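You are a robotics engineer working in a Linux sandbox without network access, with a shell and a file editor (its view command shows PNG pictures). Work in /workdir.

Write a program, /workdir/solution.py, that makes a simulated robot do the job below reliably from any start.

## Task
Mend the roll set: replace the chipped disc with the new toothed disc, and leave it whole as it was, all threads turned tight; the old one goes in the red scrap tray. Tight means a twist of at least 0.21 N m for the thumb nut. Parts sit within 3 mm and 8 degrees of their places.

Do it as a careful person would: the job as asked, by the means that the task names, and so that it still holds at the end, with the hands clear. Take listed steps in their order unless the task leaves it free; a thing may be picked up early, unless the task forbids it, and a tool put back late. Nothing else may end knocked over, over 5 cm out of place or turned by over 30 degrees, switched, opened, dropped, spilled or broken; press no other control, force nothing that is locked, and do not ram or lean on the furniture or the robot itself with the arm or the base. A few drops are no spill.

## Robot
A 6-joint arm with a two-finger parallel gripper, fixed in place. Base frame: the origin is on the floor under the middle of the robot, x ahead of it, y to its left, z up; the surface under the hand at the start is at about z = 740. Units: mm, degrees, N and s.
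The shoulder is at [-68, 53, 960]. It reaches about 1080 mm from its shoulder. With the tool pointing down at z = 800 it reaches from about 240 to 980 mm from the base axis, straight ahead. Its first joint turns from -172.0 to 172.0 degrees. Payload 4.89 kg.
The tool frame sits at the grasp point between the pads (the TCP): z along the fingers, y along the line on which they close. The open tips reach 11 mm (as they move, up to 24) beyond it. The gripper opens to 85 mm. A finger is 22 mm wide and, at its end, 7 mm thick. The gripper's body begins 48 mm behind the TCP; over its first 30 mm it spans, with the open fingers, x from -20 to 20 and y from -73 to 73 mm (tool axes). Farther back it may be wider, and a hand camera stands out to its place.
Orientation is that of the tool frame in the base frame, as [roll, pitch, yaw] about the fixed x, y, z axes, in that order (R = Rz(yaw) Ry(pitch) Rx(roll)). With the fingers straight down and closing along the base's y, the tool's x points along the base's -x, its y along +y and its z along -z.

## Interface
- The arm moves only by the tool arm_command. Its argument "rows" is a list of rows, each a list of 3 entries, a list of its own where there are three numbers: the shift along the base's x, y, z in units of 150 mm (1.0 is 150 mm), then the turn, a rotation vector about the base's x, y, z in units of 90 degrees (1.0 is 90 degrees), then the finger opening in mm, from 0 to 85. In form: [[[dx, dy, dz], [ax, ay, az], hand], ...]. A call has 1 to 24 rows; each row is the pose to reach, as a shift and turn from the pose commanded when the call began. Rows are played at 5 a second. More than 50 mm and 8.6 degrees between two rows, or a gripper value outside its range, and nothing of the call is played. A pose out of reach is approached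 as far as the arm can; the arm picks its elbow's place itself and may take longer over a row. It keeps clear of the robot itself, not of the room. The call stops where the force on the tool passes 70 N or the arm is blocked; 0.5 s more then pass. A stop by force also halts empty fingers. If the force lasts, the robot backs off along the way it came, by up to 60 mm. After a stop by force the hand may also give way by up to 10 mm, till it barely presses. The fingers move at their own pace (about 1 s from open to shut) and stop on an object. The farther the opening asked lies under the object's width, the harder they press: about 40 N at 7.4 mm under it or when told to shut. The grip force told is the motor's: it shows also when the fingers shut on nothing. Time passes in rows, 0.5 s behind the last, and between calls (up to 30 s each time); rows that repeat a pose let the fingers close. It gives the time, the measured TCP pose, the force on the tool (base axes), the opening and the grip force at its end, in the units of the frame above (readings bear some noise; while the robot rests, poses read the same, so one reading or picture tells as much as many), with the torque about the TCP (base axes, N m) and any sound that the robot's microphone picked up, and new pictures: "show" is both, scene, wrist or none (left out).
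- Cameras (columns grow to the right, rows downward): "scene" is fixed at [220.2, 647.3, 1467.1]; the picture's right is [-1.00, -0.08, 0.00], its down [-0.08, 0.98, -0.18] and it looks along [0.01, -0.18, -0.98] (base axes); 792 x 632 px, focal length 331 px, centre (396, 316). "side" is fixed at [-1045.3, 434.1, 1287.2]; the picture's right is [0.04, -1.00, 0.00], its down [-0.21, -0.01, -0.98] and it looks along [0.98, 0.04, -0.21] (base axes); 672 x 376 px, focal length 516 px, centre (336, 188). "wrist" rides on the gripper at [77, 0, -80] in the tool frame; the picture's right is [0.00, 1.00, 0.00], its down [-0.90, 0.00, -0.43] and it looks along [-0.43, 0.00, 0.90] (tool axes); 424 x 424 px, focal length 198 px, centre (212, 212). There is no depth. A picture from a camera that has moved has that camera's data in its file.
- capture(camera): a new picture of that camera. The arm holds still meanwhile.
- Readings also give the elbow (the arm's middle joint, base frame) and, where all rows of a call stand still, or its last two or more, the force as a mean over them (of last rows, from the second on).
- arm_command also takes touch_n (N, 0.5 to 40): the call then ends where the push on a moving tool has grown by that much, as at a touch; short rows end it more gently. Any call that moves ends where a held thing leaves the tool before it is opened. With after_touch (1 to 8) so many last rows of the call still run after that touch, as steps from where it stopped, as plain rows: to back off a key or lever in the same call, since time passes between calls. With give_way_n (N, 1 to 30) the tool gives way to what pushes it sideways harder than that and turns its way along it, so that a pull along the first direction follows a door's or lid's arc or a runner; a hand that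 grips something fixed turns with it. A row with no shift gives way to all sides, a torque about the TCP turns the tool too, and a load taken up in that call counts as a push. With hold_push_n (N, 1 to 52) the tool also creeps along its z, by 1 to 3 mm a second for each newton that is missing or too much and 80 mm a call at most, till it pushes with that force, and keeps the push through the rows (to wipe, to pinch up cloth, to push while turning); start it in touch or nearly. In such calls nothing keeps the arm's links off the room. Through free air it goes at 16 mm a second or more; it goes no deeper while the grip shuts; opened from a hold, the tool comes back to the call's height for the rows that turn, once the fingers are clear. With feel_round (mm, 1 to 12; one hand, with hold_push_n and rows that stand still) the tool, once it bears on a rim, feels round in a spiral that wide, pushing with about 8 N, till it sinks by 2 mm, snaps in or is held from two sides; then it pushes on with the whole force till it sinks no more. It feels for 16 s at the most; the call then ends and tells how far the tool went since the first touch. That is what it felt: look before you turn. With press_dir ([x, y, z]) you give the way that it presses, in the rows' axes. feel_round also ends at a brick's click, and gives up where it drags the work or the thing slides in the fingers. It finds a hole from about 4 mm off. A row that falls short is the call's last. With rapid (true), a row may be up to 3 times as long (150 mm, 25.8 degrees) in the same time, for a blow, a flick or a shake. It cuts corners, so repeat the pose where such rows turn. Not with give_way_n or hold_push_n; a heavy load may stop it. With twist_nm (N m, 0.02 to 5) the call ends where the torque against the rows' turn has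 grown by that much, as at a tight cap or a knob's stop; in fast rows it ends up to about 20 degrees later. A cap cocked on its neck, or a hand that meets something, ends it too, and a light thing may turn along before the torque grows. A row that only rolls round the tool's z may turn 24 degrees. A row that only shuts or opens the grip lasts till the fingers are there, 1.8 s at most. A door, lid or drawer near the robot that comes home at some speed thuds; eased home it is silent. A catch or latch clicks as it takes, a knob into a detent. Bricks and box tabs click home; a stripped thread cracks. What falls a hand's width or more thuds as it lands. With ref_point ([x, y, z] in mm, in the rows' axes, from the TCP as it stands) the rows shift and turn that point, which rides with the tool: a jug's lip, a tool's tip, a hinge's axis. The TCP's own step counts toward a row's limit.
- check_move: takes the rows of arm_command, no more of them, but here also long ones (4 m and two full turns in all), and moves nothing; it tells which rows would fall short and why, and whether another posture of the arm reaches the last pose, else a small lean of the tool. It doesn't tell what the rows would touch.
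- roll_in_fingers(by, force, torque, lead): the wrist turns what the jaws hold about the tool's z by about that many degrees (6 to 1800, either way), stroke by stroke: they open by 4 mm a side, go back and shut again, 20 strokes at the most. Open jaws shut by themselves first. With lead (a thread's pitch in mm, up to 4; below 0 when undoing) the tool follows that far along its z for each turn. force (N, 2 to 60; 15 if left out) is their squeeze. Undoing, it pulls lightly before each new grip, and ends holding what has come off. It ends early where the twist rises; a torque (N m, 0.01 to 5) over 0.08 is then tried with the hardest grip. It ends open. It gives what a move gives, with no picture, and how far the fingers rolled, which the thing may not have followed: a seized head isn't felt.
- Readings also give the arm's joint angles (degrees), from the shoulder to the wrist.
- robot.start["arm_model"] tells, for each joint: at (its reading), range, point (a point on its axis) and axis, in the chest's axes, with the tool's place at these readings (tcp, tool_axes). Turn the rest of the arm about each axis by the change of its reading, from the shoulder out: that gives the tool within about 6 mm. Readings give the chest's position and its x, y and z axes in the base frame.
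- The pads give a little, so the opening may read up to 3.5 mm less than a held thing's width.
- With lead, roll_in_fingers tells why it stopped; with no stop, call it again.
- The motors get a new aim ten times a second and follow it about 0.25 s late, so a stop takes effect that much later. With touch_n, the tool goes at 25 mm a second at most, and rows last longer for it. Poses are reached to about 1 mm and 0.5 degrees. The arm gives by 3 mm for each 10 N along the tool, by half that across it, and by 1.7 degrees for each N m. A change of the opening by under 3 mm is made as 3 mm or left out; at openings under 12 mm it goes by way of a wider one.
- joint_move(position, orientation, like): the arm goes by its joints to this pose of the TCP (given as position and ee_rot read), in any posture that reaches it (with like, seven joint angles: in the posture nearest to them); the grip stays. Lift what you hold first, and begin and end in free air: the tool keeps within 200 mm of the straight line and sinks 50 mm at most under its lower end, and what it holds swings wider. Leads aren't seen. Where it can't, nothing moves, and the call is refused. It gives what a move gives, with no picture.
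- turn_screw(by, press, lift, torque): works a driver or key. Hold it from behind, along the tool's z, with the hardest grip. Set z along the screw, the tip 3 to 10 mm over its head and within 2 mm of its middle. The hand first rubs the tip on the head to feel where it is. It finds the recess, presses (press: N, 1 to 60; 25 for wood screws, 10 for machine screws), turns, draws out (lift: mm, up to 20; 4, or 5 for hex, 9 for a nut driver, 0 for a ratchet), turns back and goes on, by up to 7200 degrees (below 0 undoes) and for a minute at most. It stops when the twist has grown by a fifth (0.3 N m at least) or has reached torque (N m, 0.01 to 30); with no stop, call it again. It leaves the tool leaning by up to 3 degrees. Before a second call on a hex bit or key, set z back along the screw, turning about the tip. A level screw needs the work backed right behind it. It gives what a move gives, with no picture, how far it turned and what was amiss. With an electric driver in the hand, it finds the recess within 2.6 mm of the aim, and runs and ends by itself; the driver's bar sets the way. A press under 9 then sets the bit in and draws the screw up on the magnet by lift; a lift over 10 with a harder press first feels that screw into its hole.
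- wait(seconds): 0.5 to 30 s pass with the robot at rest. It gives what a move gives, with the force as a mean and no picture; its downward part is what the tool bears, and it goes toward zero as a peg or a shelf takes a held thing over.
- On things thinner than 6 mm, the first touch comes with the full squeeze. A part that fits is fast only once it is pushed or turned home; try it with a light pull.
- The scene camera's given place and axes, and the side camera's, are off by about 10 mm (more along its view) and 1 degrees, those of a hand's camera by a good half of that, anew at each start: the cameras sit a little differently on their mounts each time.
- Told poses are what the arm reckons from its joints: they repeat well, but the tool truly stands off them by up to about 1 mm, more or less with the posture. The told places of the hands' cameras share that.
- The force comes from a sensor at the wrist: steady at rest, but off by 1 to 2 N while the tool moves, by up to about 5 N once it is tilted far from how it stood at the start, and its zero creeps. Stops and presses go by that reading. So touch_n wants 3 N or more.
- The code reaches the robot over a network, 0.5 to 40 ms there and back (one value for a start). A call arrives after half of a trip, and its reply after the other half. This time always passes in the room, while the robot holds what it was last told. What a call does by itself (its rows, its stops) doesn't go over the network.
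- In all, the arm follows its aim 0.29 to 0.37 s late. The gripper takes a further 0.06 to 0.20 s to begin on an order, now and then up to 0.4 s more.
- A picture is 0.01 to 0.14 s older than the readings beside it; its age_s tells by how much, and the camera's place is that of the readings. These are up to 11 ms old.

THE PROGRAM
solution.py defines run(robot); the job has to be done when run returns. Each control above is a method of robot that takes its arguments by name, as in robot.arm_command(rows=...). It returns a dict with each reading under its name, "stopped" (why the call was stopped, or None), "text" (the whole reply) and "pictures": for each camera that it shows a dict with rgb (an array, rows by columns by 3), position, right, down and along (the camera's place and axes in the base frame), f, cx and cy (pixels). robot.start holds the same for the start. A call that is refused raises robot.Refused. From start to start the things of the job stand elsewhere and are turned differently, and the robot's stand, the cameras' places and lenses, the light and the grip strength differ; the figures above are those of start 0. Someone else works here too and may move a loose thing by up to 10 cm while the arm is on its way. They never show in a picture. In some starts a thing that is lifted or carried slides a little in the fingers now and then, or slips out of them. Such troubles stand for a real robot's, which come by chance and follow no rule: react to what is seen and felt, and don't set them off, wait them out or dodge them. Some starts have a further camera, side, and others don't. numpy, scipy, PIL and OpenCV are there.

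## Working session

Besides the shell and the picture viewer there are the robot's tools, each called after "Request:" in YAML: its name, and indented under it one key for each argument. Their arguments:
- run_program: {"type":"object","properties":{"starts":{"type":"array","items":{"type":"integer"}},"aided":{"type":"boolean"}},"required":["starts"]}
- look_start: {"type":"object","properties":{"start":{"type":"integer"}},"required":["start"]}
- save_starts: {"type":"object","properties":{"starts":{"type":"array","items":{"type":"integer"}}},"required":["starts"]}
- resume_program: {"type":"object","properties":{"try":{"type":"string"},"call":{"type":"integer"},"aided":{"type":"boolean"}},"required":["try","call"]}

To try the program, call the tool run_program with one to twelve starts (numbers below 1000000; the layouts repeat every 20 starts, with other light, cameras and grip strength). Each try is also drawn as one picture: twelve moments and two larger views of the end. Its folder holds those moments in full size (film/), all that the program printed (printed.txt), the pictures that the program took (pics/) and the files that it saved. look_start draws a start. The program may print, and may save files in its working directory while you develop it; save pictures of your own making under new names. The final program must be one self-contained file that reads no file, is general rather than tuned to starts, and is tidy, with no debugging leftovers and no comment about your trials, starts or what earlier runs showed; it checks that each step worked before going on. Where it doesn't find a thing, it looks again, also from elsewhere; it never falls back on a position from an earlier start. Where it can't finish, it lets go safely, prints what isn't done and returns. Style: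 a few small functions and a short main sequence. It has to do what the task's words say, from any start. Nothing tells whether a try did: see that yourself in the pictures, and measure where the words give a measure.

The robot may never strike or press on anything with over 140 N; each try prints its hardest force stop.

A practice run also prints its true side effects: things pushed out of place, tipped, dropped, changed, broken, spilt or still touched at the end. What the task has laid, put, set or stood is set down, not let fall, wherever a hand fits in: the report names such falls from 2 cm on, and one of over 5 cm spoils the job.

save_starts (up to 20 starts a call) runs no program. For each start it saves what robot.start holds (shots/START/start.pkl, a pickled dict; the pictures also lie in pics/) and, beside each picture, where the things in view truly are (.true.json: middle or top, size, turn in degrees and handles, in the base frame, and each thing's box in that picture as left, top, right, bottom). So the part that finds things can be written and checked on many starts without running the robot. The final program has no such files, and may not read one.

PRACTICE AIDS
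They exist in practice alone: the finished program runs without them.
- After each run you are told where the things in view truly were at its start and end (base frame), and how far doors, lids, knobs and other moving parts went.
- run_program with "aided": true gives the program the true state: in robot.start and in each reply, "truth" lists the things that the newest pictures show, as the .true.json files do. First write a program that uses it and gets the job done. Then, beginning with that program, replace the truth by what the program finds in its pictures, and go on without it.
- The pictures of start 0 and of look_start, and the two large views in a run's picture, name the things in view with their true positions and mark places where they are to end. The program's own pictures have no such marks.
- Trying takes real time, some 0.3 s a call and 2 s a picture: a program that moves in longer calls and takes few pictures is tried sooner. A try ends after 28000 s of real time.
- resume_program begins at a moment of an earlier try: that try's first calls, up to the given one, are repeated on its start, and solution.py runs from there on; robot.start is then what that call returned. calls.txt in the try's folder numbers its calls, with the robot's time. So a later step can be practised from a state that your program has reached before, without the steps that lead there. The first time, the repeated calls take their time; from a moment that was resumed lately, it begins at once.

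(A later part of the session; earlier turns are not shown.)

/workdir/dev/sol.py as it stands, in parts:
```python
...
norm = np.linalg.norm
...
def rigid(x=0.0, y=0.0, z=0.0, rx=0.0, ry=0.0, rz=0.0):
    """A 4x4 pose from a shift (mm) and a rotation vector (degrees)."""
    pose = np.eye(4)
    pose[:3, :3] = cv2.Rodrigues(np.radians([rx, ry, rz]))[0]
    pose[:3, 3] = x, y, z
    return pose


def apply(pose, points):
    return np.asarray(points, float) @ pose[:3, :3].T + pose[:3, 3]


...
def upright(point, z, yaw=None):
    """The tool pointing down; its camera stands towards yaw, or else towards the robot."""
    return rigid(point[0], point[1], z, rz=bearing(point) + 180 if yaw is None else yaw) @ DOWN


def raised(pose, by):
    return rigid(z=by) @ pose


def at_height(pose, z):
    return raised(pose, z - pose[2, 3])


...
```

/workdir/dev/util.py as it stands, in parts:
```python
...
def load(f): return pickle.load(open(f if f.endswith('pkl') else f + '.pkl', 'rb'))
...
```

```bash
cd /workdir; cat dev/p3_job.py; cat dev/hook.py; cat dev/build.py
```

```text
# ---------------------------------------------------------------- finding things

class Bench:
    """The arm, the table and what is known of the things on it."""

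    def __init__(self, robot):
        self.arm, self.table = Arm(robot), Table()
        self.calibrated, self.best_fit = False, 0.6
        self.covers = [Thing('hand crank', CRANK, rigid(-20, 0, 83, rz=-90), 104),
                       Thing('left thumb nut', NUT, rigid(-76, 0, 67), 80),
                       Thing('right thumb nut', NUT, rigid(76, 0, 67), 80),
                       Thing('bearing plate', PLATE, rigid(0, 0, 57), 104),
                       Thing('upper disc', DISC, rigid(-20, 0, 46), 104),
                       Thing('spacing collar', COLLAR, rigid(20, 0, 46, rz=10), 82)]
        self.chipped = Thing('chipped disc', CHIPPED, rigid(20, 0, 36, rz=10), 82)
        self.new = Thing('new disc', DISC, self.chipped.seat, 82, seated=False)
        self.parts = [*self.covers, self.chipped, self.new]
        self.frame = Thing('roll frame', frame_kind(self.parts), seated=False)
        self.tray = Thing('scrap tray', TRAY, seated=False)

    def set_seated(self, part, seated):
        part.seated = seated
        self.frame.kind = frame_kind(self.parts)

    def others(self, thing):
        return [other for other in (self.frame, self.tray, *self.parts)
                if other is not thing and not other.seated and other.pose is not None]

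    def room(self, points, thing):
        """The way from points to the nearest thing but this one."""
        ways = [self.table.read(self.table.room, points)]
        for other in self.others(thing):
            local = (points[..., :2] - other.pose[:2, 3]) @ other.pose[:2, :2]
            corners = other.kind.shape.points[:, :2]
            ways.append(norm(local - local.clip(corners.min(0), corners.max(0)), axis=-1))
        return np.min(ways, 0)


def settle(bench, view, kind, guess):
    """The best fit from a guess. Until the camera is calibrated, the thing's distance is left open."""
    if kind.period == 60:
        pose, _ = fit(kind.shape, guess, [view])
        turn = bore_yaw(view, apply(pose, [0, 0, 10])) - yaw_of(pose)
        return fit(kind.shape, pose @ rigid(rz=min(kind.twins, key=lambda twin: abs(wrap(turn - twin, 60)))), [view])
    starts = [guess @ rigid(rz=turn) for turn in kind.twins]
    if bench.calibrated:
        return max((fit(kind.shape, start, [view]) for start in starts), key=quality_of)
    sight = (view.camera - guess)[:3, 3]
    starts = [rigid(*share * sight) @ start for start in starts for share in (-0.03, 0, 0.03)]
    return max((fit(kind.shape, start, [view], (0, 1, 2, 5)) for start in starts), key=quality_of)


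def sightings(bench, view, thing, guesses):
    """The fits from those guesses that settle on the thing in a view."""
    kind, found = thing.kind, []
    for guess in guesses:
        pose, quality = settle(bench, view, kind, guess)
        around = bench.table.read(bench.table.bare, apply(pose, ring(kind.shape.radius + 12, 0)))
        taken = any(other.kind.shape is kind.shape and apart(other.pose, pose) < 10 for other in bench.others(thing))
        if quality > kind.fair * bench.best_fit and around.mean() > 0.25 and not taken and looks_like(view, kind, pose):
            found.append((pose, quality))
    return found


def spot(bench, view, thing, radius=130):
    """Updates a thing's pose from a view. Returns whether it was seen."""
    known = thing.pose is not None
    found = sightings(bench, view, thing, [thing.pose] if known else [])
    if not found or found[0][1] < 0.83 * bench.best_fit:
        centre = thing.pose[:2, 3] if known else view.tool[:2, 3]
        found += sightings(bench, view, thing, scan(view, thing.kind.shape, thing.kind.period, TABLE, centre, radius))
    if found:
        pose, _ = max(found, key=quality_of)
        turn = yaw_of(thing.pose) - yaw_of(pose) if known else 0
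        thing.pose = pose @ rigid(rz=turn - wrap(turn, thing.kind.period))
    return bool(found)


def overviews(bench, radius):
    """Views from high on an arc round the robot, as far as the table goes."""
    arc = ARM_AXIS + polar(radius, np.arange(-150, 150, 2))
    for number in range(6):
        margins = bench.table.margin(arc)
        if number and margins.max() < 30:
            return
        station = arc[margins.argmax() if number else bench.table.read(bench.table.depth, arc).argmax()]
        arc = arc[norm(arc - station, axis=1) > 220]
        bench.arm.travel(upright(station, SURVEY))
        view = bench.arm.look()
        bench.table.add(view)
        yield view


def search(bench, thing):
    """Looks for a thing from high up: round its last place first, then over all the table."""
    if thing.pose is not None:
        place = thing.pose[:2, 3]
        near = ARM_AXIS + polar(np.clip(norm(place - ARM_AXIS) - 30, 420, 780), bearing(place))
        for turn in (0, 50, -50):
            bench.arm.travel(upright(near, 1020, bearing(near) + 180 + turn))
            if spot(bench, bench.arm.look(), thing, 250):
                return
    thing.pose = None
    for radius in (640, 760, 520):
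        for view in overviews(bench, radius):
            if spot(bench, view, thing, 550):
                return
    raise Stuck(f'the {thing.name} is nowhere to be seen')


def approach(bench, thing, stance):
    """Brings the tool to stance(), which depends on the thing's pose, and sees the thing from there."""
    for _ in range(5):
        goal = stance()
        bench.arm.travel(goal)
        view = bench.arm.look()
        if not spot(bench, view, thing):
            search(bench, thing)
        elif apart(goal, stance()) < 20 and abs(wrap(yaw_of(goal) - yaw_of(stance()))) < 35:
            return view
    raise Setback(f'the {thing.name} is not seen from close by')


def calibrate(bench):
    """Measures how the camera truly sits on the hand and where the frame stands, from views round the frame."""
    arm, frame, shape = bench.arm, bench.frame, bench.frame.kind.shape
    views, matches = [], []
    for x, y, z, yaw in (0, -20, 230, -90), (-70, -10, 190, -90), (70, -10, 190, -90), (10, -40, 180, 0), (-10, -40, 180, 180):
        view = approach(bench, frame, lambda: within_roll(at_height(frame.pose @ upright((x, y), 0, yaw), TABLE + z)))
        pose, _ = fit(shape, frame.pose, [view], range(6))
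        views.append(view)
        matches.append(match_edges(view, shape, pose, 2))
    pose, _ = adjust(at_height(frame.pose, TABLE), views, matches, 5, FLAT, cameras=True)
    pose, quality = fit(shape, pose, views, cameras=True)
    singles = [fit(shape, pose, [view]) for view in views]
    if any(single_quality < 0.7 * quality or apart(single, pose) > 1.5 for single, single_quality in singles):
        raise Setback('the views of the frame do not agree')
    arm.mount = inv(views[0].tool) @ views[0].camera
    frame.pose, bench.best_fit, bench.calibrated = pose, quality, True


def survey(bench):
    """Maps the table, calibrates the camera and finds the frame, the tray and the new disc."""
    bench.table.add(bench.arm.look())
    views = list(overviews(bench, 640))
    for thing in (bench.frame, bench.tray, bench.new):
        if not any(spot(bench, view, thing, 550) for view in views):
            search(bench, thing)
        if thing is bench.frame:
            calibrate(bench)
            for view in views:
                view.camera = view.tool @ bench.arm.mount


def visit(bench, part, stance):
    """Sees the frame from stance(). Its measured pose is kept unless the part's seat has clearly moved."""
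    frame, measured = bench.frame, bench.frame.pose
    view = approach(bench, frame, lambda: at_height(stance(), TRAVEL))
    if apart(measured @ part.seat, frame.pose @ part.seat) < 1.8 and abs(wrap(yaw_of(measured) - yaw_of(frame.pose))) < 0.8:
        frame.pose = measured
    return view


def on_seat(bench, view, part):
    """Whether a view shows the part on its seat, or a nut anywhere on its thread."""
    seat = bench.frame.pose @ part.seat
    starts = [raised(seat, height) for height in ((0, THREAD) if part.kind is NUT else (0,))]
    fits = [fit(part.kind.shape, start, [view], (2, 5), (2, 1.5, 1.5)) for start in starts]
    return any(quality > (0.45 if looks_like(view, part.kind, pose) else 0.7) * bench.best_fit
               for start, (pose, quality) in zip(starts, fits) if abs(pose[2, 3] - start[2, 3]) < 4)


# ---------------------------------------------------------------- taking and setting down

def within_roll(pose):
    roll = wrist_roll(pose)
    return pose @ rigid(rz=np.clip(roll, -ROLL_LIMIT, ROLL_LIMIT) - roll)


def within_reach(pose):
    """The pose, leaning outward where the arm's reach asks for it."""
    for lean in range(0, 25, 4):
        leaning = raised(pose, lean / 5) @ rigid(ry=-lean)
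        if in_reach(at_height(leaning, TRAVEL)):
            return leaning
    raise Stuck('a thing lies out of reach')


def table_grip(bench, part):
    """The tool's pose for gripping a loose part, with room for the fingers and the camera."""
    def merit(tool):
        fingers = apply(tool, [[0, side * (part.kind.width / 2 + 15), 0] for side in (-1, 1)])
        return (min(bench.room(apply(tool, [80, 0, 0]), part), 50) + 3 * min(bench.room(fingers, part).min(), 20)
                - 0.2 * abs(wrist_roll(tool) + 12))
    grips = [part.pose @ upright((0, 0), part.kind.height, turn) for turn in range(0, 360, part.kind.period)]
    return within_reach(within_roll(max(grips, key=merit)))


def seat_grip(bench, part):
    """The tool's pose with the part on its seat; the camera stands off the frame's right end if the wrist allows."""
    grip = inv(bench.arm.hold) if bench.arm.part else upright((0, 0), part.kind.height, 0)
    grips = [bench.frame.pose @ part.seat @ rigid(rz=turn) @ grip for turn in range(0, 360, part.kind.period)]

    def cost(tool):
        turn = wrap(yaw_of(tool) - yaw_of(bench.frame.pose))
        return abs(wrap(turn, 180)) + 0.1 * abs(turn) + 1000 * (abs(wrist_roll(tool)) > ROLL_LIMIT + 8)
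    return min(grips, key=cost)


def reach_down(arm, goal):
    if arm.lower(goal, step=4) > 1.5:
        raise Setback('the fingers met something on their way down')


def pick_loose(bench, part):
    """Takes a part off the table and measures how it lies in the fingers."""
    arm = bench.arm
    approach(bench, part, lambda: at_height(table_grip(bench, part), TRAVEL))
    goal = table_grip(bench, part)
    arm.travel(raised(goal, 35))
    if not spot(bench, arm.look(), part) or apart(goal, part.pose) > 8:
        raise Setback('it is no longer where it was')
    goal = table_grip(bench, part)
    arm.move(raised(goal, 30))
    reach_down(arm, goal)
    arm.close_on(part)
    view = arm.look()
    pose, quality = settle(bench, view, part.kind, part.pose)
    if quality < part.kind.fair * bench.best_fit:
        raise Setback('it does not lie square in the fingers')
    arm.part, arm.hold = part, inv(view.tool) @ pose


def pick_seated(bench, part):
    """Takes a part off the frame; a nut is undone first."""
    arm = bench.arm
    if not on_seat(bench, visit(bench, part, lambda: seat_grip(bench, part)), part):
        raise Setback('it is not seen on its seat')
    goal = seat_grip(bench, part)
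    if part.kind is NUT:
        goal = goal @ rigid(rz=ROLL_LIMIT - wrist_roll(goal))
    arm.travel(raised(goal, 22))
    reach_down(arm, goal)
    if part.kind is NUT:
        unscrew(arm, part)
    else:
        arm.close_on(part)
    arm.part, arm.hold = part, inv(upright((0, 0), part.kind.height, 0))
    bench.set_seated(part, False)
    if arm.lower(at_height(arm.aim, TABLE + part.entry + part.kind.height + 5), 25, 4) < -3:
        raise Setback('it sticks on the frame')


def set_down(arm, point, level):
    """Lowers the held part onto a surface until it bears, lets go and looks at it."""
    part, hold = arm.part, arm.hold
    goal = within_reach(rigid(*point, level, rz=bearing(point) + 180 + yaw_of(inv(DOWN) @ hold)) @ inv(hold))
    arm.travel(raised(goal, 20))
    arm.lower(raised(goal, -8), 4, 2.5)
    arm.release(part)
    part.pose = rigid(*point, level, rz=yaw_of(goal @ hold))
    arm.travel(at_height(arm.aim, TRAVEL))
    return arm.look()


def parking_place(bench, part):
    """A free place for the held part, near the frame but far from anything it could be taken for."""
    table, points = bench.table, Table.GRID[::2, ::2].reshape(-1, 2)
    reach = norm(points - ARM_AXIS, axis=1)
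    points = points[(reach > 420) & (reach < 800) & (table.margin(points) > 0)]
    cost = norm(points - bench.frame.pose[:2, 3], axis=1) + 0.5 * norm(points - ARM_AXIS, axis=1)
    cost += 30 * (part.kind.shape.radius + 65 - bench.room(points, part)).clip(0)
    for other in bench.others(part):
        if other.kind is part.kind:
            cost += 5 * (230 - norm(points - other.pose[:2, 3], axis=1)).clip(0)
    return points[cost.argmin()]


def park(bench, part):
    if not spot(bench, set_down(bench.arm, parking_place(bench, part), TABLE), part):
        search(bench, part)


def scrap(bench, part):
    tray = bench.tray

    def stance():
        point = tray.pose[:2, 3]
        return upright(ARM_AXIS + polar(min(norm(point - ARM_AXIS) + 30, 860), bearing(point)), TRAVEL + 40)
    approach(bench, tray, stance)
    view = set_down(bench.arm, tray.pose[:2, 3], TABLE + 4)
    part.pose, quality = settle(bench, view, part.kind, part.pose)
    if quality < 0.3 * bench.best_fit:
        raise Setback('it is not seen in the tray')


# ---------------------------------------------------------------- threads

PITCH, THREAD = 1.25, 7.0
STROKE = 2 * ROLL_LIMIT
LEAD = PITCH * STROKE / 360
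LEAST_TWIST, AIMED_TWIST = 0.26, 0.35


def unscrew(arm, nut):
    """Turns a nut stroke by stroke until it follows a light pull."""
    for stroke in range(1, 13):
        arm.close_on(nut)
        if arm.spin(STROKE, LEAD):
            raise Setback('the hand stopped while undoing it')
        if stroke * LEAD > THREAD - 1:
            start, force = arm.aim, arm.reading['wrist_force'][2]
            arm.play([raised(start, 2)] * 2)
            if force - arm.reading['wrist_force'][2] < 2.5:
                return
            arm.play([start])
        arm.release(nut)
        arm.spin(-STROKE)
    raise Stuck(f'the {nut.name} does not come off')


def tighten(arm, zero, aim):
    """Turns on in small steps. Returns whether the twist reached the aim before the fingers slipped."""
    highest = 0
    for _ in range(20):
        arm.spin(-1.5)
        twist = arm.reading['ft_torque'][2] - zero
        if twist > aim or twist < highest - 0.12:
            break
        highest = max(highest, twist)
    return twist > aim


def screw_down(arm, nut, home):
    """Runs a nut down its thread and turns it tight; home is the TCP's place with the nut on its seat."""
    aim = AIMED_TWIST
    for stroke in range(16):
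        left = max(THREAD - stroke * LEAD, 0)
        arm.release(nut)
        arm.spin(arm.reading['joint angles'][-1] + ROLL_LIMIT)
        arm.move(upright(home, home[2] + left, yaw_of(arm.aim)))
        zero = arm.reading['ft_torque'][2]
        arm.close_on(nut)
        snug = arm.spin(-STROKE, -min(LEAD + 0.7, left), twist_nm=0.15)
        if snug and arm.reading['joint angles'][-1] < ROLL_LIMIT - 20:
            if not tighten(arm, zero, aim):
                aim = max(aim - 0.025, LEAST_TWIST)
            elif left > 2 * LEAD:
                raise Setback('it binds on its thread')
            else:
                return
    raise Setback('it does not turn tight')


# ---------------------------------------------------------------- fitting

def check_hold(bench, view):
    """Makes sure that the part still lies in the fingers as it was gripped."""
    kind, pose = bench.arm.part.kind, view.tool @ bench.arm.hold
    view.screens = view.screens[:1]
    now, quality = fit(kind.shape, pose, [view])
    swing = 0 if kind is NUT else np.radians(norm(turn_of(inv(pose) @ now))) * kind.shape.radius
    if quality < kind.fair * bench.best_fit or apart(now, pose) > 0.8 or swing > 1.3:
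        raise Setback('it has slid in the fingers')


def insert(arm, goal):
    """Lowers the held part to its seat; where it catches, it feels for the way in."""
    for attempt in range(3):
        if attempt:
            arm.play([arm.aim] * 2, hold_push_n=8, feel_round=3)
            goal = rigid(*(arm.aim - goal)[:2, 3]) @ goal
        if arm.lower(raised(goal, -4), 6) < 5.5:
            return
    raise Setback('it does not go onto its seat')


def install(bench, part):
    """Puts the held part on its seat; a nut is turned tight."""
    arm, frame = bench.arm, bench.frame
    aside = rigid(y=-70 if part.kind is PLATE else 0)
    check_hold(bench, visit(bench, part, lambda: frame.pose @ aside @ inv(frame.pose) @ seat_grip(bench, part)))
    goal = seat_grip(bench, part)
    arm.travel(raised(goal, part.entry - part.seat[2, 3] + 6))
    insert(arm, raised(goal, THREAD if part.kind is NUT else 0))
    bench.set_seated(part, True)
    if part.kind is NUT:
        screw_down(arm, part, apply(frame.pose @ part.seat, [0, 0, NUT.height]))
    arm.release(part)
    arm.travel(at_height(arm.aim, TRAVEL))


# ---------------------------------------------------------------- the job

def recover(bench, part):
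    """After a setback: sets down a part that is still held, or else sees whether it sits on its seat."""
    arm = bench.arm
    if arm.part:
        return park(bench, part)
    arm.release(part)
    seated = on_seat(bench, visit(bench, part, lambda: seat_grip(bench, part)), part)
    if part.pose is None:
        part.pose = bench.frame.pose @ at_height(part.seat, 0)
    bench.set_seated(part, seated)


def transfer(bench, part, put):
    """Takes a part from wherever it is and puts it, trying anew after a setback."""
    for attempt in range(8):
        try:
            if attempt:
                recover(bench, part)
            bench.arm.opening = part.kind.width + 12
            (pick_seated if part.seated else pick_loose)(bench, part)
            return put(bench, part)
        except Setback as setback:
            print(f'{part.name}: {setback}; trying again')
    raise Stuck(f'the {part.name} could not be moved')


def prepare(bench):
    for _ in range(3):
        try:
            return survey(bench)
        except Setback as setback:
            print(f'{setback}; looking again')
    raise Stuck('the things on the table could not be measured')


def inspect(bench):
    """Looks at the crank, the nuts and the plate once more."""
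    for part in bench.covers[:4]:
        if not on_seat(bench, visit(bench, part, lambda: seat_grip(bench, part)), part):
            print(f'The {part.name} is not seen on its seat.')


def withdraw(bench):
    """Sets down what is still held and lifts the open hand clear."""
    arm = bench.arm
    with suppress(Setback, Stuck, arm.robot.Refused):
        if arm.part:
            set_down(arm, parking_place(bench, arm.part), TABLE)
    with suppress(Setback, arm.robot.Refused):
        arm.part = None
        arm.grip(min(arm.reading['width'] + 11, 85))
        arm.move(at_height(arm.aim, 1000), 20)


def run(robot):
    bench = Bench(robot)
    steps = [*[(part, park) for part in bench.covers], (bench.chipped, scrap),
             *[(part, install) for part in (bench.new, *reversed(bench.covers))]]
    try:
        prepare(bench)
        while steps:
            transfer(bench, *steps[0])
            steps.pop(0)
        inspect(bench)
    except (Setback, Stuck, robot.Refused) as reason:
        print(f'Stopped: {reason}. Not done:', ', '.join(f'{put.__name__} the {part.name}' for part, put in steps) or 'the last look')
    withdraw(bench)


# ======================= development hook (not part of the final program)
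import pickle as _pk, functools as _ft, traceback as _tb, time as _time
np.set_printoptions(suppress=True, linewidth=220, precision=2)
_LOG = open('log.txt', 'w'); _REC = []; _S = dict(depth=0, t=0, pic=0, call=0)
def _v(T): return None if T is None else np.round([*T[:3, 3], *turn_of(T)], 2)
def _p(T): return None if T is None else np.round([*T[:3, 3], yaw_of(T)], 2)
def _log(*a): print(f"{_S['t']:6.1f} #{_S['call']:<3d}" + ' ' * _S['depth'], *a, file=_LOG); _LOG.flush()
_DROP = 0.0
_RNG = None
class _Robot:
    def __init__(s, robot): s._r = robot; s.start = robot.start; s.Refused = robot.Refused
    def __getattr__(s, name):
        def call(**kw):
            arm = _S.get('arm'); drop = None
            if _DROP and name == 'arm_command' and arm and arm.part and len(kw['rows']) > 1 and not {'hold_push_n', 'twist_nm'} & set(kw) and _S.get('n', 0) < 12:
                hit = np.flatnonzero(_RNG.random(len(kw['rows'])) < _DROP * (0.25 if 'touch_n' in kw else 1))
                if len(hit) and _S.setdefault('per', {}).get(arm.part.name, 0) < 3:
                    drop = k = int(hit[0]); _S['n'] = _S.get('n', 0) + 1; _S['per'][arm.part.name] = _S['per'].get(arm.part.name, 0) + 1
                    kw['rows'] = [row if i < k else [row[0], row[1], arm.opening + 22] for i, row in enumerate(kw['rows'][:k + 4])]
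            r = getattr(s._r, name)(**kw)
            if drop is not None: r = dict(r, stopped='the held thing left the tool'); _log('DROP', arm.part.name, r['position'])
            _S['call'] += 1; _S['t'] = r.get('t', _S['t'])
            c = dict(r); c['pictures'] = {k: {**p, 'rgb': cv2.imencode('.png', p['rgb'])[1]} for k, p in (r.get('pictures') or {}).items()}
            _REC.append((name, kw, c))
            if name == 'capture': _log('PIC', len(_REC) - 1)
            elif name == 'check_move':
                if not _S.get('cm') or 'short' in r['text']: _S['cm'] = 1; _log('check', {k: v for k, v in r.items() if k != 'truth'})
            else:
                o = {k: v for k, v in kw.items() if k != 'rows'}; snd = [l for l in r['text'].split('\n') if 'sound' in l.lower() or 'heard' in l.lower()]
                _log('.', len(kw.get('rows', [])), o or '', r['position'], r['ee_rot'], 'F', r['wrist_force'], 'T', r['ft_torque'][2], 'w', r['width'], r['grasp_force'], 'j7', r['joint angles'][-1], (r['stopped'] or '')[:90], *snd)
            return r
        return call
def _wrap(name, show=None):
    f = globals()[name]
    @_ft.wraps(f)
    def g(*a, **k):
        th = [x.name for x in a if isinstance(x, Thing)]
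        if not show: _log('>', name, *th)
        _S['depth'] += 1
        try: r = f(*a, **k)
        except Setback as e: _log('!! SETBACK', name, e); raise
        finally: _S['depth'] -= 1
        if show: _log('=', name, *th, show(r, *a))
        return r
    globals()[name] = g
_fit = fit
def fit(*a, **k):
    r = _fit(*a, **k); _S['fit'] = (a[1], r); return r
def _lastfit(): g, (p, q) = _S['fit']; return f'moved {_v(inv(g) @ p)} q {q:.2f}'
_ch = check_hold
def check_hold(*a):
    try: return _ch(*a)
    finally: _log('= hold', _lastfit())
for _n in 'survey search transfer pick_seated park scrap install unscrew screw_down recover inspect withdraw'.split(): _wrap(_n)
_wrap('sightings', lambda r, b, v, t, g: f'{len(g)} guesses ' + ' '.join(f'{q:.2f} {_p(p)}' for p, q in sorted(r, key=lambda s: -s[1])[:2]) + ('' if r or not g else ' last ' + _lastfit()))
_wrap('calibrate', lambda r, b: f'mount {_v(inv(HAND_CAMERA) @ b.arm.mount)} frame {_v(b.frame.pose)} best {b.best_fit:.2f}')
_wrap('pick_loose', lambda r, b, p: f'hold {_v(DOWN @ b.arm.hold)} ' + _lastfit())
def _os(r, b, v, p):
    s = b.frame.pose @ p.seat; t, q = _fit(p.kind.shape, s, [v], (2, 5), (2, 1.5, 1.5)); return f'{r} rel {q / b.best_fit:.2f} dz {t[2, 3] - s[2, 3]:.1f} colour {looks_like(v, p.kind, t)}'
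_wrap('on_seat', _os)
_wrap('pick_loose')
_wrap('insert', lambda r, arm, goal: f'off {_v(inv(goal) @ arm.measured())}')
_wrap('tighten', lambda r, arm, zero, aim: f'{r} twist {arm.reading["ft_torque"][2] - zero:.2f}')
_ll = looks_like
def looks_like(view, kind, pose):
    r = _ll(view, kind, pose); face = apply(pose, kind.face); seen = view.sees(face)
    if not r and seen.mean() >= .25:
        c = np.median(view.colours(view.project(face[seen])[None])[0], 0); _log('  colour refused', kind.colour[0], _p(pose), c.round(), np.round(chroma(c), 2))
    return r
_look = Arm.look
def _lk(self):
    _S['arm'] = self
    v = _look(self); _REC[-1][2]['mine'] = dict(tool=v.tool, mount=self.mount, width=self.reading['width'], part=self.part and self.part.name, hold=self.hold, balance=self.balance); return v
Arm.look = _lk
_run = run
def run(robot):
    global _RNG
    t0 = _time.process_time(); _RNG = np.random.default_rng(int(robot.start['pictures']['wrist']['rgb'].sum()) + 1)
    try: _run(_Robot(robot))
    except Exception: print(_tb.format_exc()[-600:])
    _pk.dump(dict(start=robot.start, calls=_REC), open('rec.pkl', 'wb'))
    print('end t', _S['t'], 'cpu', round(_time.process_time() - t0))
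import sys
d='/workdir/dev/'
s=''.join(open(d+f).read() for f in ('p1_vision.py','p2_things.py','p3_job.py'))
open(d+'sol.py','w').write(s)
if 'final' not in sys.argv: s+=open(d+'hook.py').read().replace('_DROP = 0.0','_DROP = '+(sys.argv[1] if sys.argv[1:] else '0.0'))
open('/workdir/solution.py','w').write(s); print(len(s.splitlines()),'lines')
```

```bash
cd /workdir; ls runs; ls runs/015* | head -30; cat dev/lg.py dev/sm.py dev/tr.py dev/util.py dev/ed.py
```

```text
002_start0
003_start2
004_start2
005_start2
006_start2
007_start2
008_start2
009_start21
009_start23
009_start26
009_start29
009_start30
009_start33
009_start34
009_start36
009_start37
009_start39
010_start2
011_start2
012_start2
012_start26
012_start33
013_start10
013_start11
013_start26
013_start4
014_start1
014_start12
014_start14
014_start26
014_start3
014_start5
014_start7
014_start8
015_start15
015_start16
015_start17
015_start18
015_start19
015_start20
015_start7
015_start9
runs/015_start15:
calls.txt
film
film.png
log.txt
pics
printed.txt
rec.pkl
solution.py

runs/015_start16:
calls.txt
film
film.png
log.txt
pics
printed.txt
rec.pkl
solution.py

runs/015_start17:
calls.txt
film
film.png
log.txt
pics
printed.txt
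rec.pkl
solution.py

import sys,re
# lg.py run from to [all]
f=f'/workdir/runs/{sys.argv[1]}/log.txt'; a,b=int(sys.argv[2]),int(sys.argv[3]); al='all' in sys.argv
for l in open(f):
    m=re.match(r'\s*([\d.]+) #(\d+)\s+(.*)',l)
    if not m or not a<=int(m[2])<=b: continue
    t=m[3]
    if t.startswith('PIC') and not al or ' 0 guesses' in t: continue
    if t.startswith('.') and not al and re.search(r'j7 -?[\d.]+ ?$',t): continue
    print(m[1].split('.')[0],'#'+m[2],re.sub(r'\s+',' ',t.replace(', ',' '))[:int(sys.argv[-1]) if sys.argv[-1].isdigit() and len(sys.argv)>4 else 220])
import sys,re,glob
# sm.py RUNPREFIX : one short summary a start
for f in sorted(glob.glob(f'/workdir/runs/{sys.argv[1]}_start*/log.txt')):
    L=open(f).read().split('\n'); g=lambda p:[l for l in L if re.search(p,l)]
    cal=g('= calibrate'); num=lambda l:re.search(r'#\d+',l)[0]
    ins=[max(abs(float(x)) for x in l.split('[')[1].split()[:2]) for l in g(r'= insert')]
    seat=[float(l.split('rel')[1].split()[0]) for l in g('on_seat.*True rel')]
    print(f.split('/')[3],'best',cal[-1].split('best')[1] if cal else None,'ins',ins,'feel',len(g('feel_round')),'wiggle',len(g(r"'hold_push_n': 6")),'tw',[l.split('tighten ')[1].replace(' twist','') for l in g('= tighten')],'seat',min(seat or [0]),'end',L[-2].split()[0] if len(L)>1 else '')
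    ev=[num(l)+' '+re.sub(r'\s+',' ',l.split(num(l))[1])[:70] for l in g('> search|SETBACK|sound|heard')]
    ev=[e for i,e in enumerate(ev) if not(i and 'SETBACK' in e and e.split()[0]==ev[i-1].split()[0])]
    if ev: print('    ',' |'.join(ev[:8]), '...' if len(ev)>8 else '')
from util import *
# tr.py RUN name call call ... : true state of a thing after these calls
d=load(f'/workdir/runs/{sys.argv[1]}/rec')
for i in map(int,sys.argv[3:]):
    r=d['calls'][i-1][2]; print(i,r.get('position'),[(t['centre'],t['yaw'],t['tilt']) for t in r.get('truth',[]) if sys.argv[2] in t['name'] and 'centre' in t])
import pickle, cv2, numpy as np, sys
sys.path.insert(0, '/workdir/dev')
def load(f): return pickle.load(open(f if f.endswith('pkl') else f + '.pkl', 'rb'))
def overlay(G, view, items, scale=3, crop=None, pad=15, size=None):
    im = cv2.resize(view.rgb[:, :, ::-1].astype('u1'), None, fx=scale, fy=scale, interpolation=cv2.INTER_CUBIC); allp = []
    for shape, pose in items:
        pts, found, across, w = G.match_edges(view, shape, pose, 1.5)
        if not len(pts): continue
        px = view.project(G.apply(pose, pts)); allp.append(px)
        miss = abs(((px - found) * across).sum(1))
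        for p, ww, m in zip(px, w, miss):
            c = (0, 255, 0) if ww > .4 and m < .7 else (255, 0, 255)
            cv2.circle(im, tuple(int(round(v * 16)) for v in (p + .5) * scale - .5), 12, c, -1, shift=4)
    if crop is None and allp:
        a = np.vstack(allp); c = (a.min(0) + a.max(0)) / 2; h = (a.max(0) - a.min(0)).max() / 2 + pad
        crop = [max(0, int(c[0] - h)), max(0, int(c[1] - h)), int(c[0] + h), int(c[1] + h)]
    if crop is not None: im = im[crop[1] * scale:crop[3] * scale, crop[0] * scale:crop[2] * scale]
    if size: im = cv2.resize(im, None, fx=size / max(im.shape), fy=size / max(im.shape), interpolation=cv2.INTER_AREA)
    return im
def sheet(ims, cols, out='/workdir/v/a.jpg'):
    h = max(i.shape[0] for i in ims); w = max(i.shape[1] for i in ims)
    ims = [np.pad(i, ((0, h - i.shape[0]), (0, w - i.shape[1]), (0, 0))) for i in ims]
    while len(ims) % cols: ims.append(ims[0] * 0)
    cv2.imwrite(out, np.vstack([np.hstack(ims[i:i + cols]) for i in range(0, len(ims), cols)]))
def vec(G, T): return np.round([*T[:3, 3], *G.turn_of(T)], 2)
np.set_printoptions(suppress=True, linewidth=200)
def rec(run):
    d=load(f'/workdir/runs/{run}/rec')
    for n,k,r in d['calls']:
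        for p in r['pictures'].values(): p['rgb']=cv2.imdecode(p['rgb'],1)
    return d
def viewat(G,d,i,mount=None):
    r=d['calls'][i][2]; m=r['mine']
    return G.View(r['pictures']['wrist'],m['tool'],m['mount'] if mount is None else mount,m['width'],m.get('balance',1))
def sub(f,*pairs):
    f='/workdir/dev/'+{1:'p1_vision.py',2:'p2_things.py',3:'p3_job.py',4:'hook.py'}.get(f,f); s=open(f).read()
    for a,b in zip(pairs[::2],pairs[1::2]):
        assert s.count(a)==1,(f,a,s.count(a)); s=s.replace(a,b)
    open(f,'w').write(s)
```

```bash
cd /workdir; for d in runs/015*; do echo == $d; grep -h -E "DROP|SETBACK transfer|SETBACK pick_loose" $d/log.txt | cut -c1-120 | head -14; done
```

```text
== runs/015_start15
 274.4 #112   DROP right thumb nut [349.9, 548.2, 900.1]
 344.2 #158    !! SETBACK pick_loose the right thumb nut is not seen from close by
 344.2 #158   !! SETBACK pick_loose the right thumb nut is not seen from close by
 380.9 #183    !! SETBACK pick_loose the right thumb nut is not seen from close by
 380.9 #183   !! SETBACK pick_loose the right thumb nut is not seen from close by
 415.6 #203    !! SETBACK pick_loose the right thumb nut is not seen from close by
 415.6 #203   !! SETBACK pick_loose the right thumb nut is not seen from close by
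 437.6 #226    !! SETBACK pick_loose the right thumb nut is not seen from close by
 437.6 #226   !! SETBACK pick_loose the right thumb nut is not seen from close by
 459.4 #249    !! SETBACK pick_loose the right thumb nut is not seen from close by
 459.4 #249   !! SETBACK pick_loose the right thumb nut is not seen from close by
 481.1 #270    !! SETBACK pick_loose the right thumb nut is not seen from close by
 481.1 #270   !! SETBACK pick_loose the right thumb nut is not seen from close by
 510.4 #291    !! SETBACK pick_loose the right thumb nut is not seen from close by
== runs/015_start16
 187.0 #74    DROP left thumb nut [540.6, 184.7, 900.4]
 301.5 #134   DROP right thumb nut [689.7, 67.9, 899.9]
 314.7 #147    !! SETBACK pick_loose the fingers met something on their way down
 314.7 #147   !! SETBACK pick_loose the fingers met something on their way down
 326.9 #158    !! SETBACK pick_loose the fingers met something on their way down
 326.9 #158   !! SETBACK pick_loose the fingers met something on their way down
 339.2 #169    !! SETBACK pick_loose the fingers met something on their way down
 339.2 #169   !! SETBACK pick_loose the fingers met something on their way down
 355.0 #182    !! SETBACK pick_loose it does not lie square in the fingers
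 355.0 #182   !! SETBACK pick_loose it does not lie square in the fingers
 373.1 #195    !! SETBACK pick_loose it does not lie square in the fingers
 373.1 #195   !! SETBACK pick_loose it does not lie square in the fingers
 391.4 #208    !! SETBACK pick_loose it does not lie square in the fingers
 391.4 #208   !! SETBACK pick_loose it does not lie square in the fingers
== runs/015_start17
  94.4 #30    DROP hand crank [210.0, 510.2, 775.3]
 310.0 #136   DROP right thumb nut [449.9, 560.1, 765.3]
 382.9 #181   DROP upper disc [416.1, 421.9, 900.1]
 397.4 #193   DROP upper disc [483.9, 324.7, 900.1]
 417.2 #207   DROP upper disc [474.7, 309.8, 900.2]
 506.4 #267    !! SETBACK pick_loose it is no longer where it was
 506.4 #267   !! SETBACK pick_loose it is no longer where it was
 531.0 #287    DROP new disc [455.9, 430.7, 827.0]
 605.2 #338    !! SETBACK pick_loose the spacing collar is not seen from close by
 605.2 #338   !! SETBACK pick_loose the spacing collar is not seen from close by
 631.2 #355   DROP spacing collar [336.0, 524.5, 899.9]
 681.5 #393    !! SETBACK pick_loose the spacing collar is not seen from close by
 681.5 #393   !! SETBACK pick_loose the spacing collar is not seen from close by
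 762.7 #446    !! SETBACK pick_loose the spacing collar is not seen from close by
== runs/015_start18
  97.3 #28    DROP hand crank [339.8, 439.7, 900.3]
 153.5 #52     !! SETBACK pick_loose the hand crank is not seen from close by
 153.5 #52    !! SETBACK pick_loose the hand crank is not seen from close by
 216.7 #76     !! SETBACK pick_loose the hand crank is not seen from close by
 216.7 #76    !! SETBACK pick_loose the hand crank is not seen from close by
 273.6 #98     !! SETBACK pick_loose the hand crank is not seen from close by
 273.6 #98    !! SETBACK pick_loose the hand crank is not seen from close by
 326.8 #120    !! SETBACK pick_loose the hand crank is not seen from close by
 326.8 #120   !! SETBACK pick_loose the hand crank is not seen from close by
 381.8 #142    !! SETBACK pick_loose the hand crank is not seen from close by
 381.8 #142   !! SETBACK pick_loose the hand crank is not seen from close by
 444.2 #165    !! SETBACK pick_loose the hand crank is not seen from close by
 444.2 #165   !! SETBACK pick_loose the hand crank is not seen from close by
 499.4 #188    !! SETBACK pick_loose the hand crank is not seen from close by
== runs/015_start19
 110.1 #30    DROP hand crank [305.2, 436.1, 899.8]
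 131.2 #45    DROP hand crank [393.2, 441.0, 899.9]
 158.9 #60     !! SETBACK pick_loose it is no longer where it was
 158.9 #60    !! SETBACK pick_loose it is no longer where it was
 174.4 #69     !! SETBACK pick_loose it is no longer where it was
 174.4 #69    !! SETBACK pick_loose it is no longer where it was
 196.0 #81     !! SETBACK pick_loose the fingers did not close on it
 196.0 #81    !! SETBACK pick_loose the fingers did not close on it
 216.6 #93     !! SETBACK pick_loose the fingers did not close on it
 216.6 #93    !! SETBACK pick_loose the fingers did not close on it
 237.1 #105    !! SETBACK pick_loose the fingers did not close on it
 237.1 #105   !! SETBACK pick_loose the fingers did not close on it
 283.4 #129    !! SETBACK pick_loose the fingers did not close on it
 283.4 #129   !! SETBACK pick_loose the fingers did not close on it
== runs/015_start20
  83.2 #22    DROP hand crank [564.5, 385.8, 878.1]
 100.6 #36    DROP hand crank [360.3, 439.7, 789.1]
 308.7 #141   DROP right thumb nut [286.1, 453.9, 899.6]
 326.7 #152    !! SETBACK pick_loose it is no longer where it was
 326.7 #152   !! SETBACK pick_loose it is no longer where it was
 344.6 #163    !! SETBACK pick_loose it is no longer where it was
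 344.6 #163   !! SETBACK pick_loose it is no longer where it was
 361.8 #174    !! SETBACK pick_loose it is no longer where it was
 361.8 #174   !! SETBACK pick_loose it is no longer where it was
 380.1 #185    !! SETBACK pick_loose it is no longer where it was
 380.1 #185   !! SETBACK pick_loose it is no longer where it was
 396.8 #196    !! SETBACK pick_loose it is no longer where it was
 396.8 #196   !! SETBACK pick_loose it is no longer where it was
 413.1 #207    !! SETBACK pick_loose it is no longer where it was
== runs/015_start7
  90.9 #22    DROP hand crank [506.2, 620.3, 878.1]
== runs/015_start9
 185.6 #71    DROP left thumb nut [475.4, 359.6, 899.8]
 261.8 #106   DROP left thumb nut [359.7, 379.8, 900.2]
 283.7 #121    !! SETBACK pick_loose it does not lie square in the fingers
 283.7 #121   !! SETBACK pick_loose it does not lie square in the fingers
 306.6 #136    !! SETBACK pick_loose it does not lie square in the fingers
 306.6 #136   !! SETBACK pick_loose it does not lie square in the fingers
 329.7 #151    !! SETBACK pick_loose it does not lie square in the fingers
 329.7 #151   !! SETBACK pick_loose it does not lie square in the fingers
 352.9 #166    !! SETBACK pick_loose it does not lie square in the fingers
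 352.9 #166   !! SETBACK pick_loose it does not lie square in the fingers
 375.2 #179    !! SETBACK pick_loose the fingers met something on their way down
 375.2 #179   !! SETBACK pick_loose the fingers met something on their way down
 398.0 #194    !! SETBACK pick_loose it does not lie square in the fingers
 398.0 #194   !! SETBACK pick_loose it does not lie square in the fingers
```

```bash
cd /workdir; python3 dev/build.py final
```

```text
1018 lines
```

Request:
run_program:
  starts: [13,27]

```text
start 13: the program ran to its end; ended at 375 s after 185 calls; force stops 0; side effects: none; picture: runs/016_start13/film.png
truly, at the start (base frame, mm): roll frame middle [507.0, 477.0, 792.0], turned -53.0 degrees; drive gear middle [495.0, 493.0, 761.0], turned -53.0 degrees; drive gear middle [519.0, 461.0, 761.0], turned -43.0 degrees; toothed disc middle [495.0, 493.0, 771.0], turned -53.0 degrees; toothed disc middle [433.0, 859.0, 745.0], turned 89.0 degrees; toothed disc middle [495.0, 493.0, 791.0], turned -53.0 degrees; bearing plate middle [507.0, 477.0, 810.0], turned -53.0 degrees; hand crank middle [473.0, 476.0, 842.0], turned -53.0 degrees; thumb nut middle [461.0, 537.0, 814.0], turned -53.0 degrees; thumb nut middle [553.0, 416.0, 814.0], turned -53.0 degrees; chipped disc middle [519.0, 461.0, 781.0], turned -43.0 degrees; red scrap tray top [713.0, 325.0, 744.0], turned -31.0 degrees
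truly, at the end (base frame, mm): roll frame middle [507.0, 477.0, 792.0], turned -53.0 degrees; drive gear middle [495.0, 493.0, 761.0], turned -53.0 degrees; drive gear middle [519.0, 461.0, 761.0], turned -43.0 degrees; toothed disc middle [495.0, 493.0, 771.0], turned -53.0 degrees; spacing collar middle [519.0, 461.0, 771.0], turned -43.0 degrees; spacing collar middle [495.0, 493.0, 781.0], turned -53.0 degrees; toothed disc middle [433.0, 859.0, 745.0], turned 89.0 degrees; toothed disc middle [690.0, 491.0, 745.0], turned -142.0 degrees; spacing collar middle [380.0, 610.0, 745.0], turned -118.0 degrees; bearing plate middle [280.0, 631.0, 753.0], turned -109.0 degrees; hand crank middle [288.0, 427.0, 760.0], turned -28.0 degrees; thumb nut middle [399.0, 410.0, 747.0], turned -125.0 degrees; thumb nut middle [610.0, 561.0, 747.0], turned -118.0 degrees; chipped disc middle [714.0, 324.0, 749.0], turned -154.0 degrees; red scrap tray top [713.0, 325.0, 744.0], turned -31.0 degrees; scrap tray middle [713.0, 325.0, 752.0], turned -31.0 degrees
Stopped: a thing lies out of reach. Not done: install the new disc, install the spacing collar, install the upper disc, install the bearing plate, install the right thumb nut, install the left thumb nut, install the hand crank

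start 27: the program ran to its end; ended at 713 s after 421 calls; force stops 0; side effects: none; picture: runs/016_start27/film.png
truly, at the start (base frame, mm): roll frame middle [509.0, 599.0, 792.0], turned -85.0 degrees; drive gear middle [507.0, 619.0, 761.0], turned -85.0 degrees; drive gear middle [510.0, 580.0, 761.0], turned -75.0 degrees; toothed disc middle [507.0, 619.0, 771.0], turned -85.0 degrees; spacing collar middle [510.0, 580.0, 771.0], turned -75.0 degrees; spacing collar middle [507.0, 619.0, 781.0], turned -85.0 degrees; toothed disc middle [351.0, 457.0, 745.0], turned -60.0 degrees; toothed disc middle [507.0, 619.0, 791.0], turned -85.0 degrees; spacing collar middle [510.0, 579.0, 791.0], turned -75.0 degrees; bearing plate middle [509.0, 599.0, 810.0], turned -85.0 degrees; hand crank middle [480.0, 617.0, 842.0], turned -85.0 degrees; thumb nut middle [503.0, 675.0, 814.0], turned -85.0 degrees; thumb nut middle [515.0, 524.0, 814.0], turned -85.0 degrees; chipped disc middle [510.0, 579.0, 781.0], turned -75.0 degrees; red scrap tray top [629.0, 388.0, 744.0], turned -48.0 degrees
truly, at the end (base frame, mm): roll frame middle [509.0, 599.0, 792.0], turned -85.0 degrees; drive gear middle [507.0, 619.0, 761.0], turned -85.0 degrees; drive gear middle [510.0, 579.0, 761.0], turned -75.0 degrees; toothed disc middle [507.0, 619.0, 771.0], turned -85.0 degrees; spacing collar middle [510.0, 579.0, 771.0], turned -75.0 degrees; spacing collar middle [507.0, 619.0, 781.0], turned -85.0 degrees; toothed disc middle [511.0, 580.0, 781.0], turned -15.0 degrees; toothed disc middle [507.0, 620.0, 791.0], turned -26.0 degrees; spacing collar middle [511.0, 580.0, 791.0], turned -15.0 degrees; bearing plate middle [509.0, 599.0,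 810.0], turned -85.0 degrees; hand crank middle [480.0, 617.0, 842.0], turned -86.0 degrees; thumb nut middle [503.0, 675.0, 814.0], turned -132.0 degrees; thumb nut middle [515.0, 524.0, 814.0], turned -138.0 degrees; chipped disc middle [632.0, 387.0, 749.0], turned -146.0 degrees; red scrap tray top [629.0, 388.0, 744.0], turned -48.0 degrees; leaflet middle [646.0, 779.0, 873.0], turned -48.0 degrees
spacing collar: it slipped from the fingers; trying again
```

```bash
cd /workdir
cd dev; python3 - <<'E'
import sol as G, numpy as np, glob, json
np.set_printoptions(suppress=True, precision=1)
p=np.array([433,859.])
print(np.linalg.norm(p-G.ARM_AXIS))
for lean in range(0,41,4):
    pose=G.upright(p,763)
    l=G.raised(pose,lean/5)@G.rigid(ry=-lean)
    out=[]
    for z in (763,800,850,900):
        w=G.apply(G.at_height(l,z),[0,0,-242])
        out.append(np.hypot((np.linalg.norm(w[:2]-G.ARM_AXIS)**2-133**2)**.5-100,w[2]-960))
    print(lean,np.round(out), G.apply(l,[0,0,-242]))
for s in range(20):
    f=glob.glob(f'/workdir/shots/{s}/**/*scene*.true.json',recursive=True)
    if not f: continue
    t=json.load(open(f[0])); t=t if isinstance(t,list) else t.get('things',t)
    o=[]
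    for x in t:
        c=x.get('centre') or x.get('middle') or x.get('top')
        if x['name'] in('roll frame','scrap tray') or (x['name']=='toothed disc' and c[2]<750): o.append((x['name'][:5],c[:2],round(np.linalg.norm(np.array(c[:2])-G.ARM_AXIS))))
    print(s,o)
E
```

```text
936.4881205866949
0 [828. 831. 837. 847.] [ 433.  859. 1005.]
4 [811. 814. 821. 830.] [ 426.3  843.5 1005.2]
8 [794. 797. 803. 813.] [ 419.6  828.1 1004.2]
12 [777. 780. 786. 796.] [ 413.   812.8 1002.1]
16 [760. 763. 769. 779.] [406.4 797.8 998.8]
20 [744. 746. 753. 762.] [400.  783.1 994.4]
24 [728. 730. 736. 745.] [393.8 768.7 988.9]
28 [712. 714. 720. 728.] [387.7 754.8 982.3]
32 [697. 699. 704. 712.] [381.9 741.4 974.6]
36 [683. 684. 688. 696.] [376.3 728.5 966. ]
40 [670. 670. 674. 681.] [371.  716.3 956.4]
0 [('roll ', [584.0, 381.0], 648), ('tooth', [649.0, 651.0], 878)]
1 [('roll ', [544.0, 613.0], 781), ('tooth', [468.0, 799.0], 897)]
2 [('roll ', [357.0, 520.0], 599), ('tooth', [322.0, 716.0], 762)]
3 [('roll ', [527.0, 541.0], 715), ('tooth', [345.0, 514.0], 588), ('scrap', [666.0, 373.0], 712)]
4 [('roll ', [502.0, 648.0], 784), ('tooth', [354.0, 563.0], 635)]
5 [('roll ', [427.0, 606.0], 708), ('tooth', [239.0, 585.0], 612)]
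6 [('roll ', [384.0, 387.0], 505), ('tooth', [275.0, 656.0], 690)]
7 [('roll ', [509.0, 599.0], 749), ('tooth', [351.0, 457.0], 542)]
8 [('roll ', [560.0, 532.0], 730), ('tooth', [377.0, 629.0], 704)]
9 [('roll ', [539.0, 318.0], 575), ('tooth', [334.0, 546.0], 611), ('scrap', [683.0, 436.0], 760)]
10 [('roll ', [557.0, 503.0], 707), ('tooth', [460.0, 675.0], 785)]
11 [('roll ', [598.0, 460.0], 708), ('tooth', [372.0, 414.0], 518)]
12 [('roll ', [425.0, 535.0], 648), ('tooth', [309.0, 727.0], 768)]
13 [('roll ', [507.0, 477.0], 654), ('tooth', [433.0, 859.0], 936)]
14 [('roll ', [361.0, 528.0], 608), ('tooth', [151.0, 780.0], 785)]
15 [('roll ', [448.0, 651.0], 758), ('tooth', [259.0, 801.0], 825), ('scrap', [559.0, 350.0], 610)]
16 [('roll ', [672.0, 192.0], 641), ('tooth', [524.0, 231.0], 518), ('scrap', [555.0, -8.0], 495)]
17 [('roll ', [436.0, 426.0], 568), ('tooth', [351.0, 615.0], 680), ('scrap', [568.0, 270.0], 575)]
18 [('roll ', [580.0, 448.0], 686), ('tooth', [480.0, 598.0], 731), ('scrap', [727.0, 295.0], 729)]
19 [('roll ', [474.0, 377.0], 560), ('tooth', [341.0, 619.0], 680)]
```

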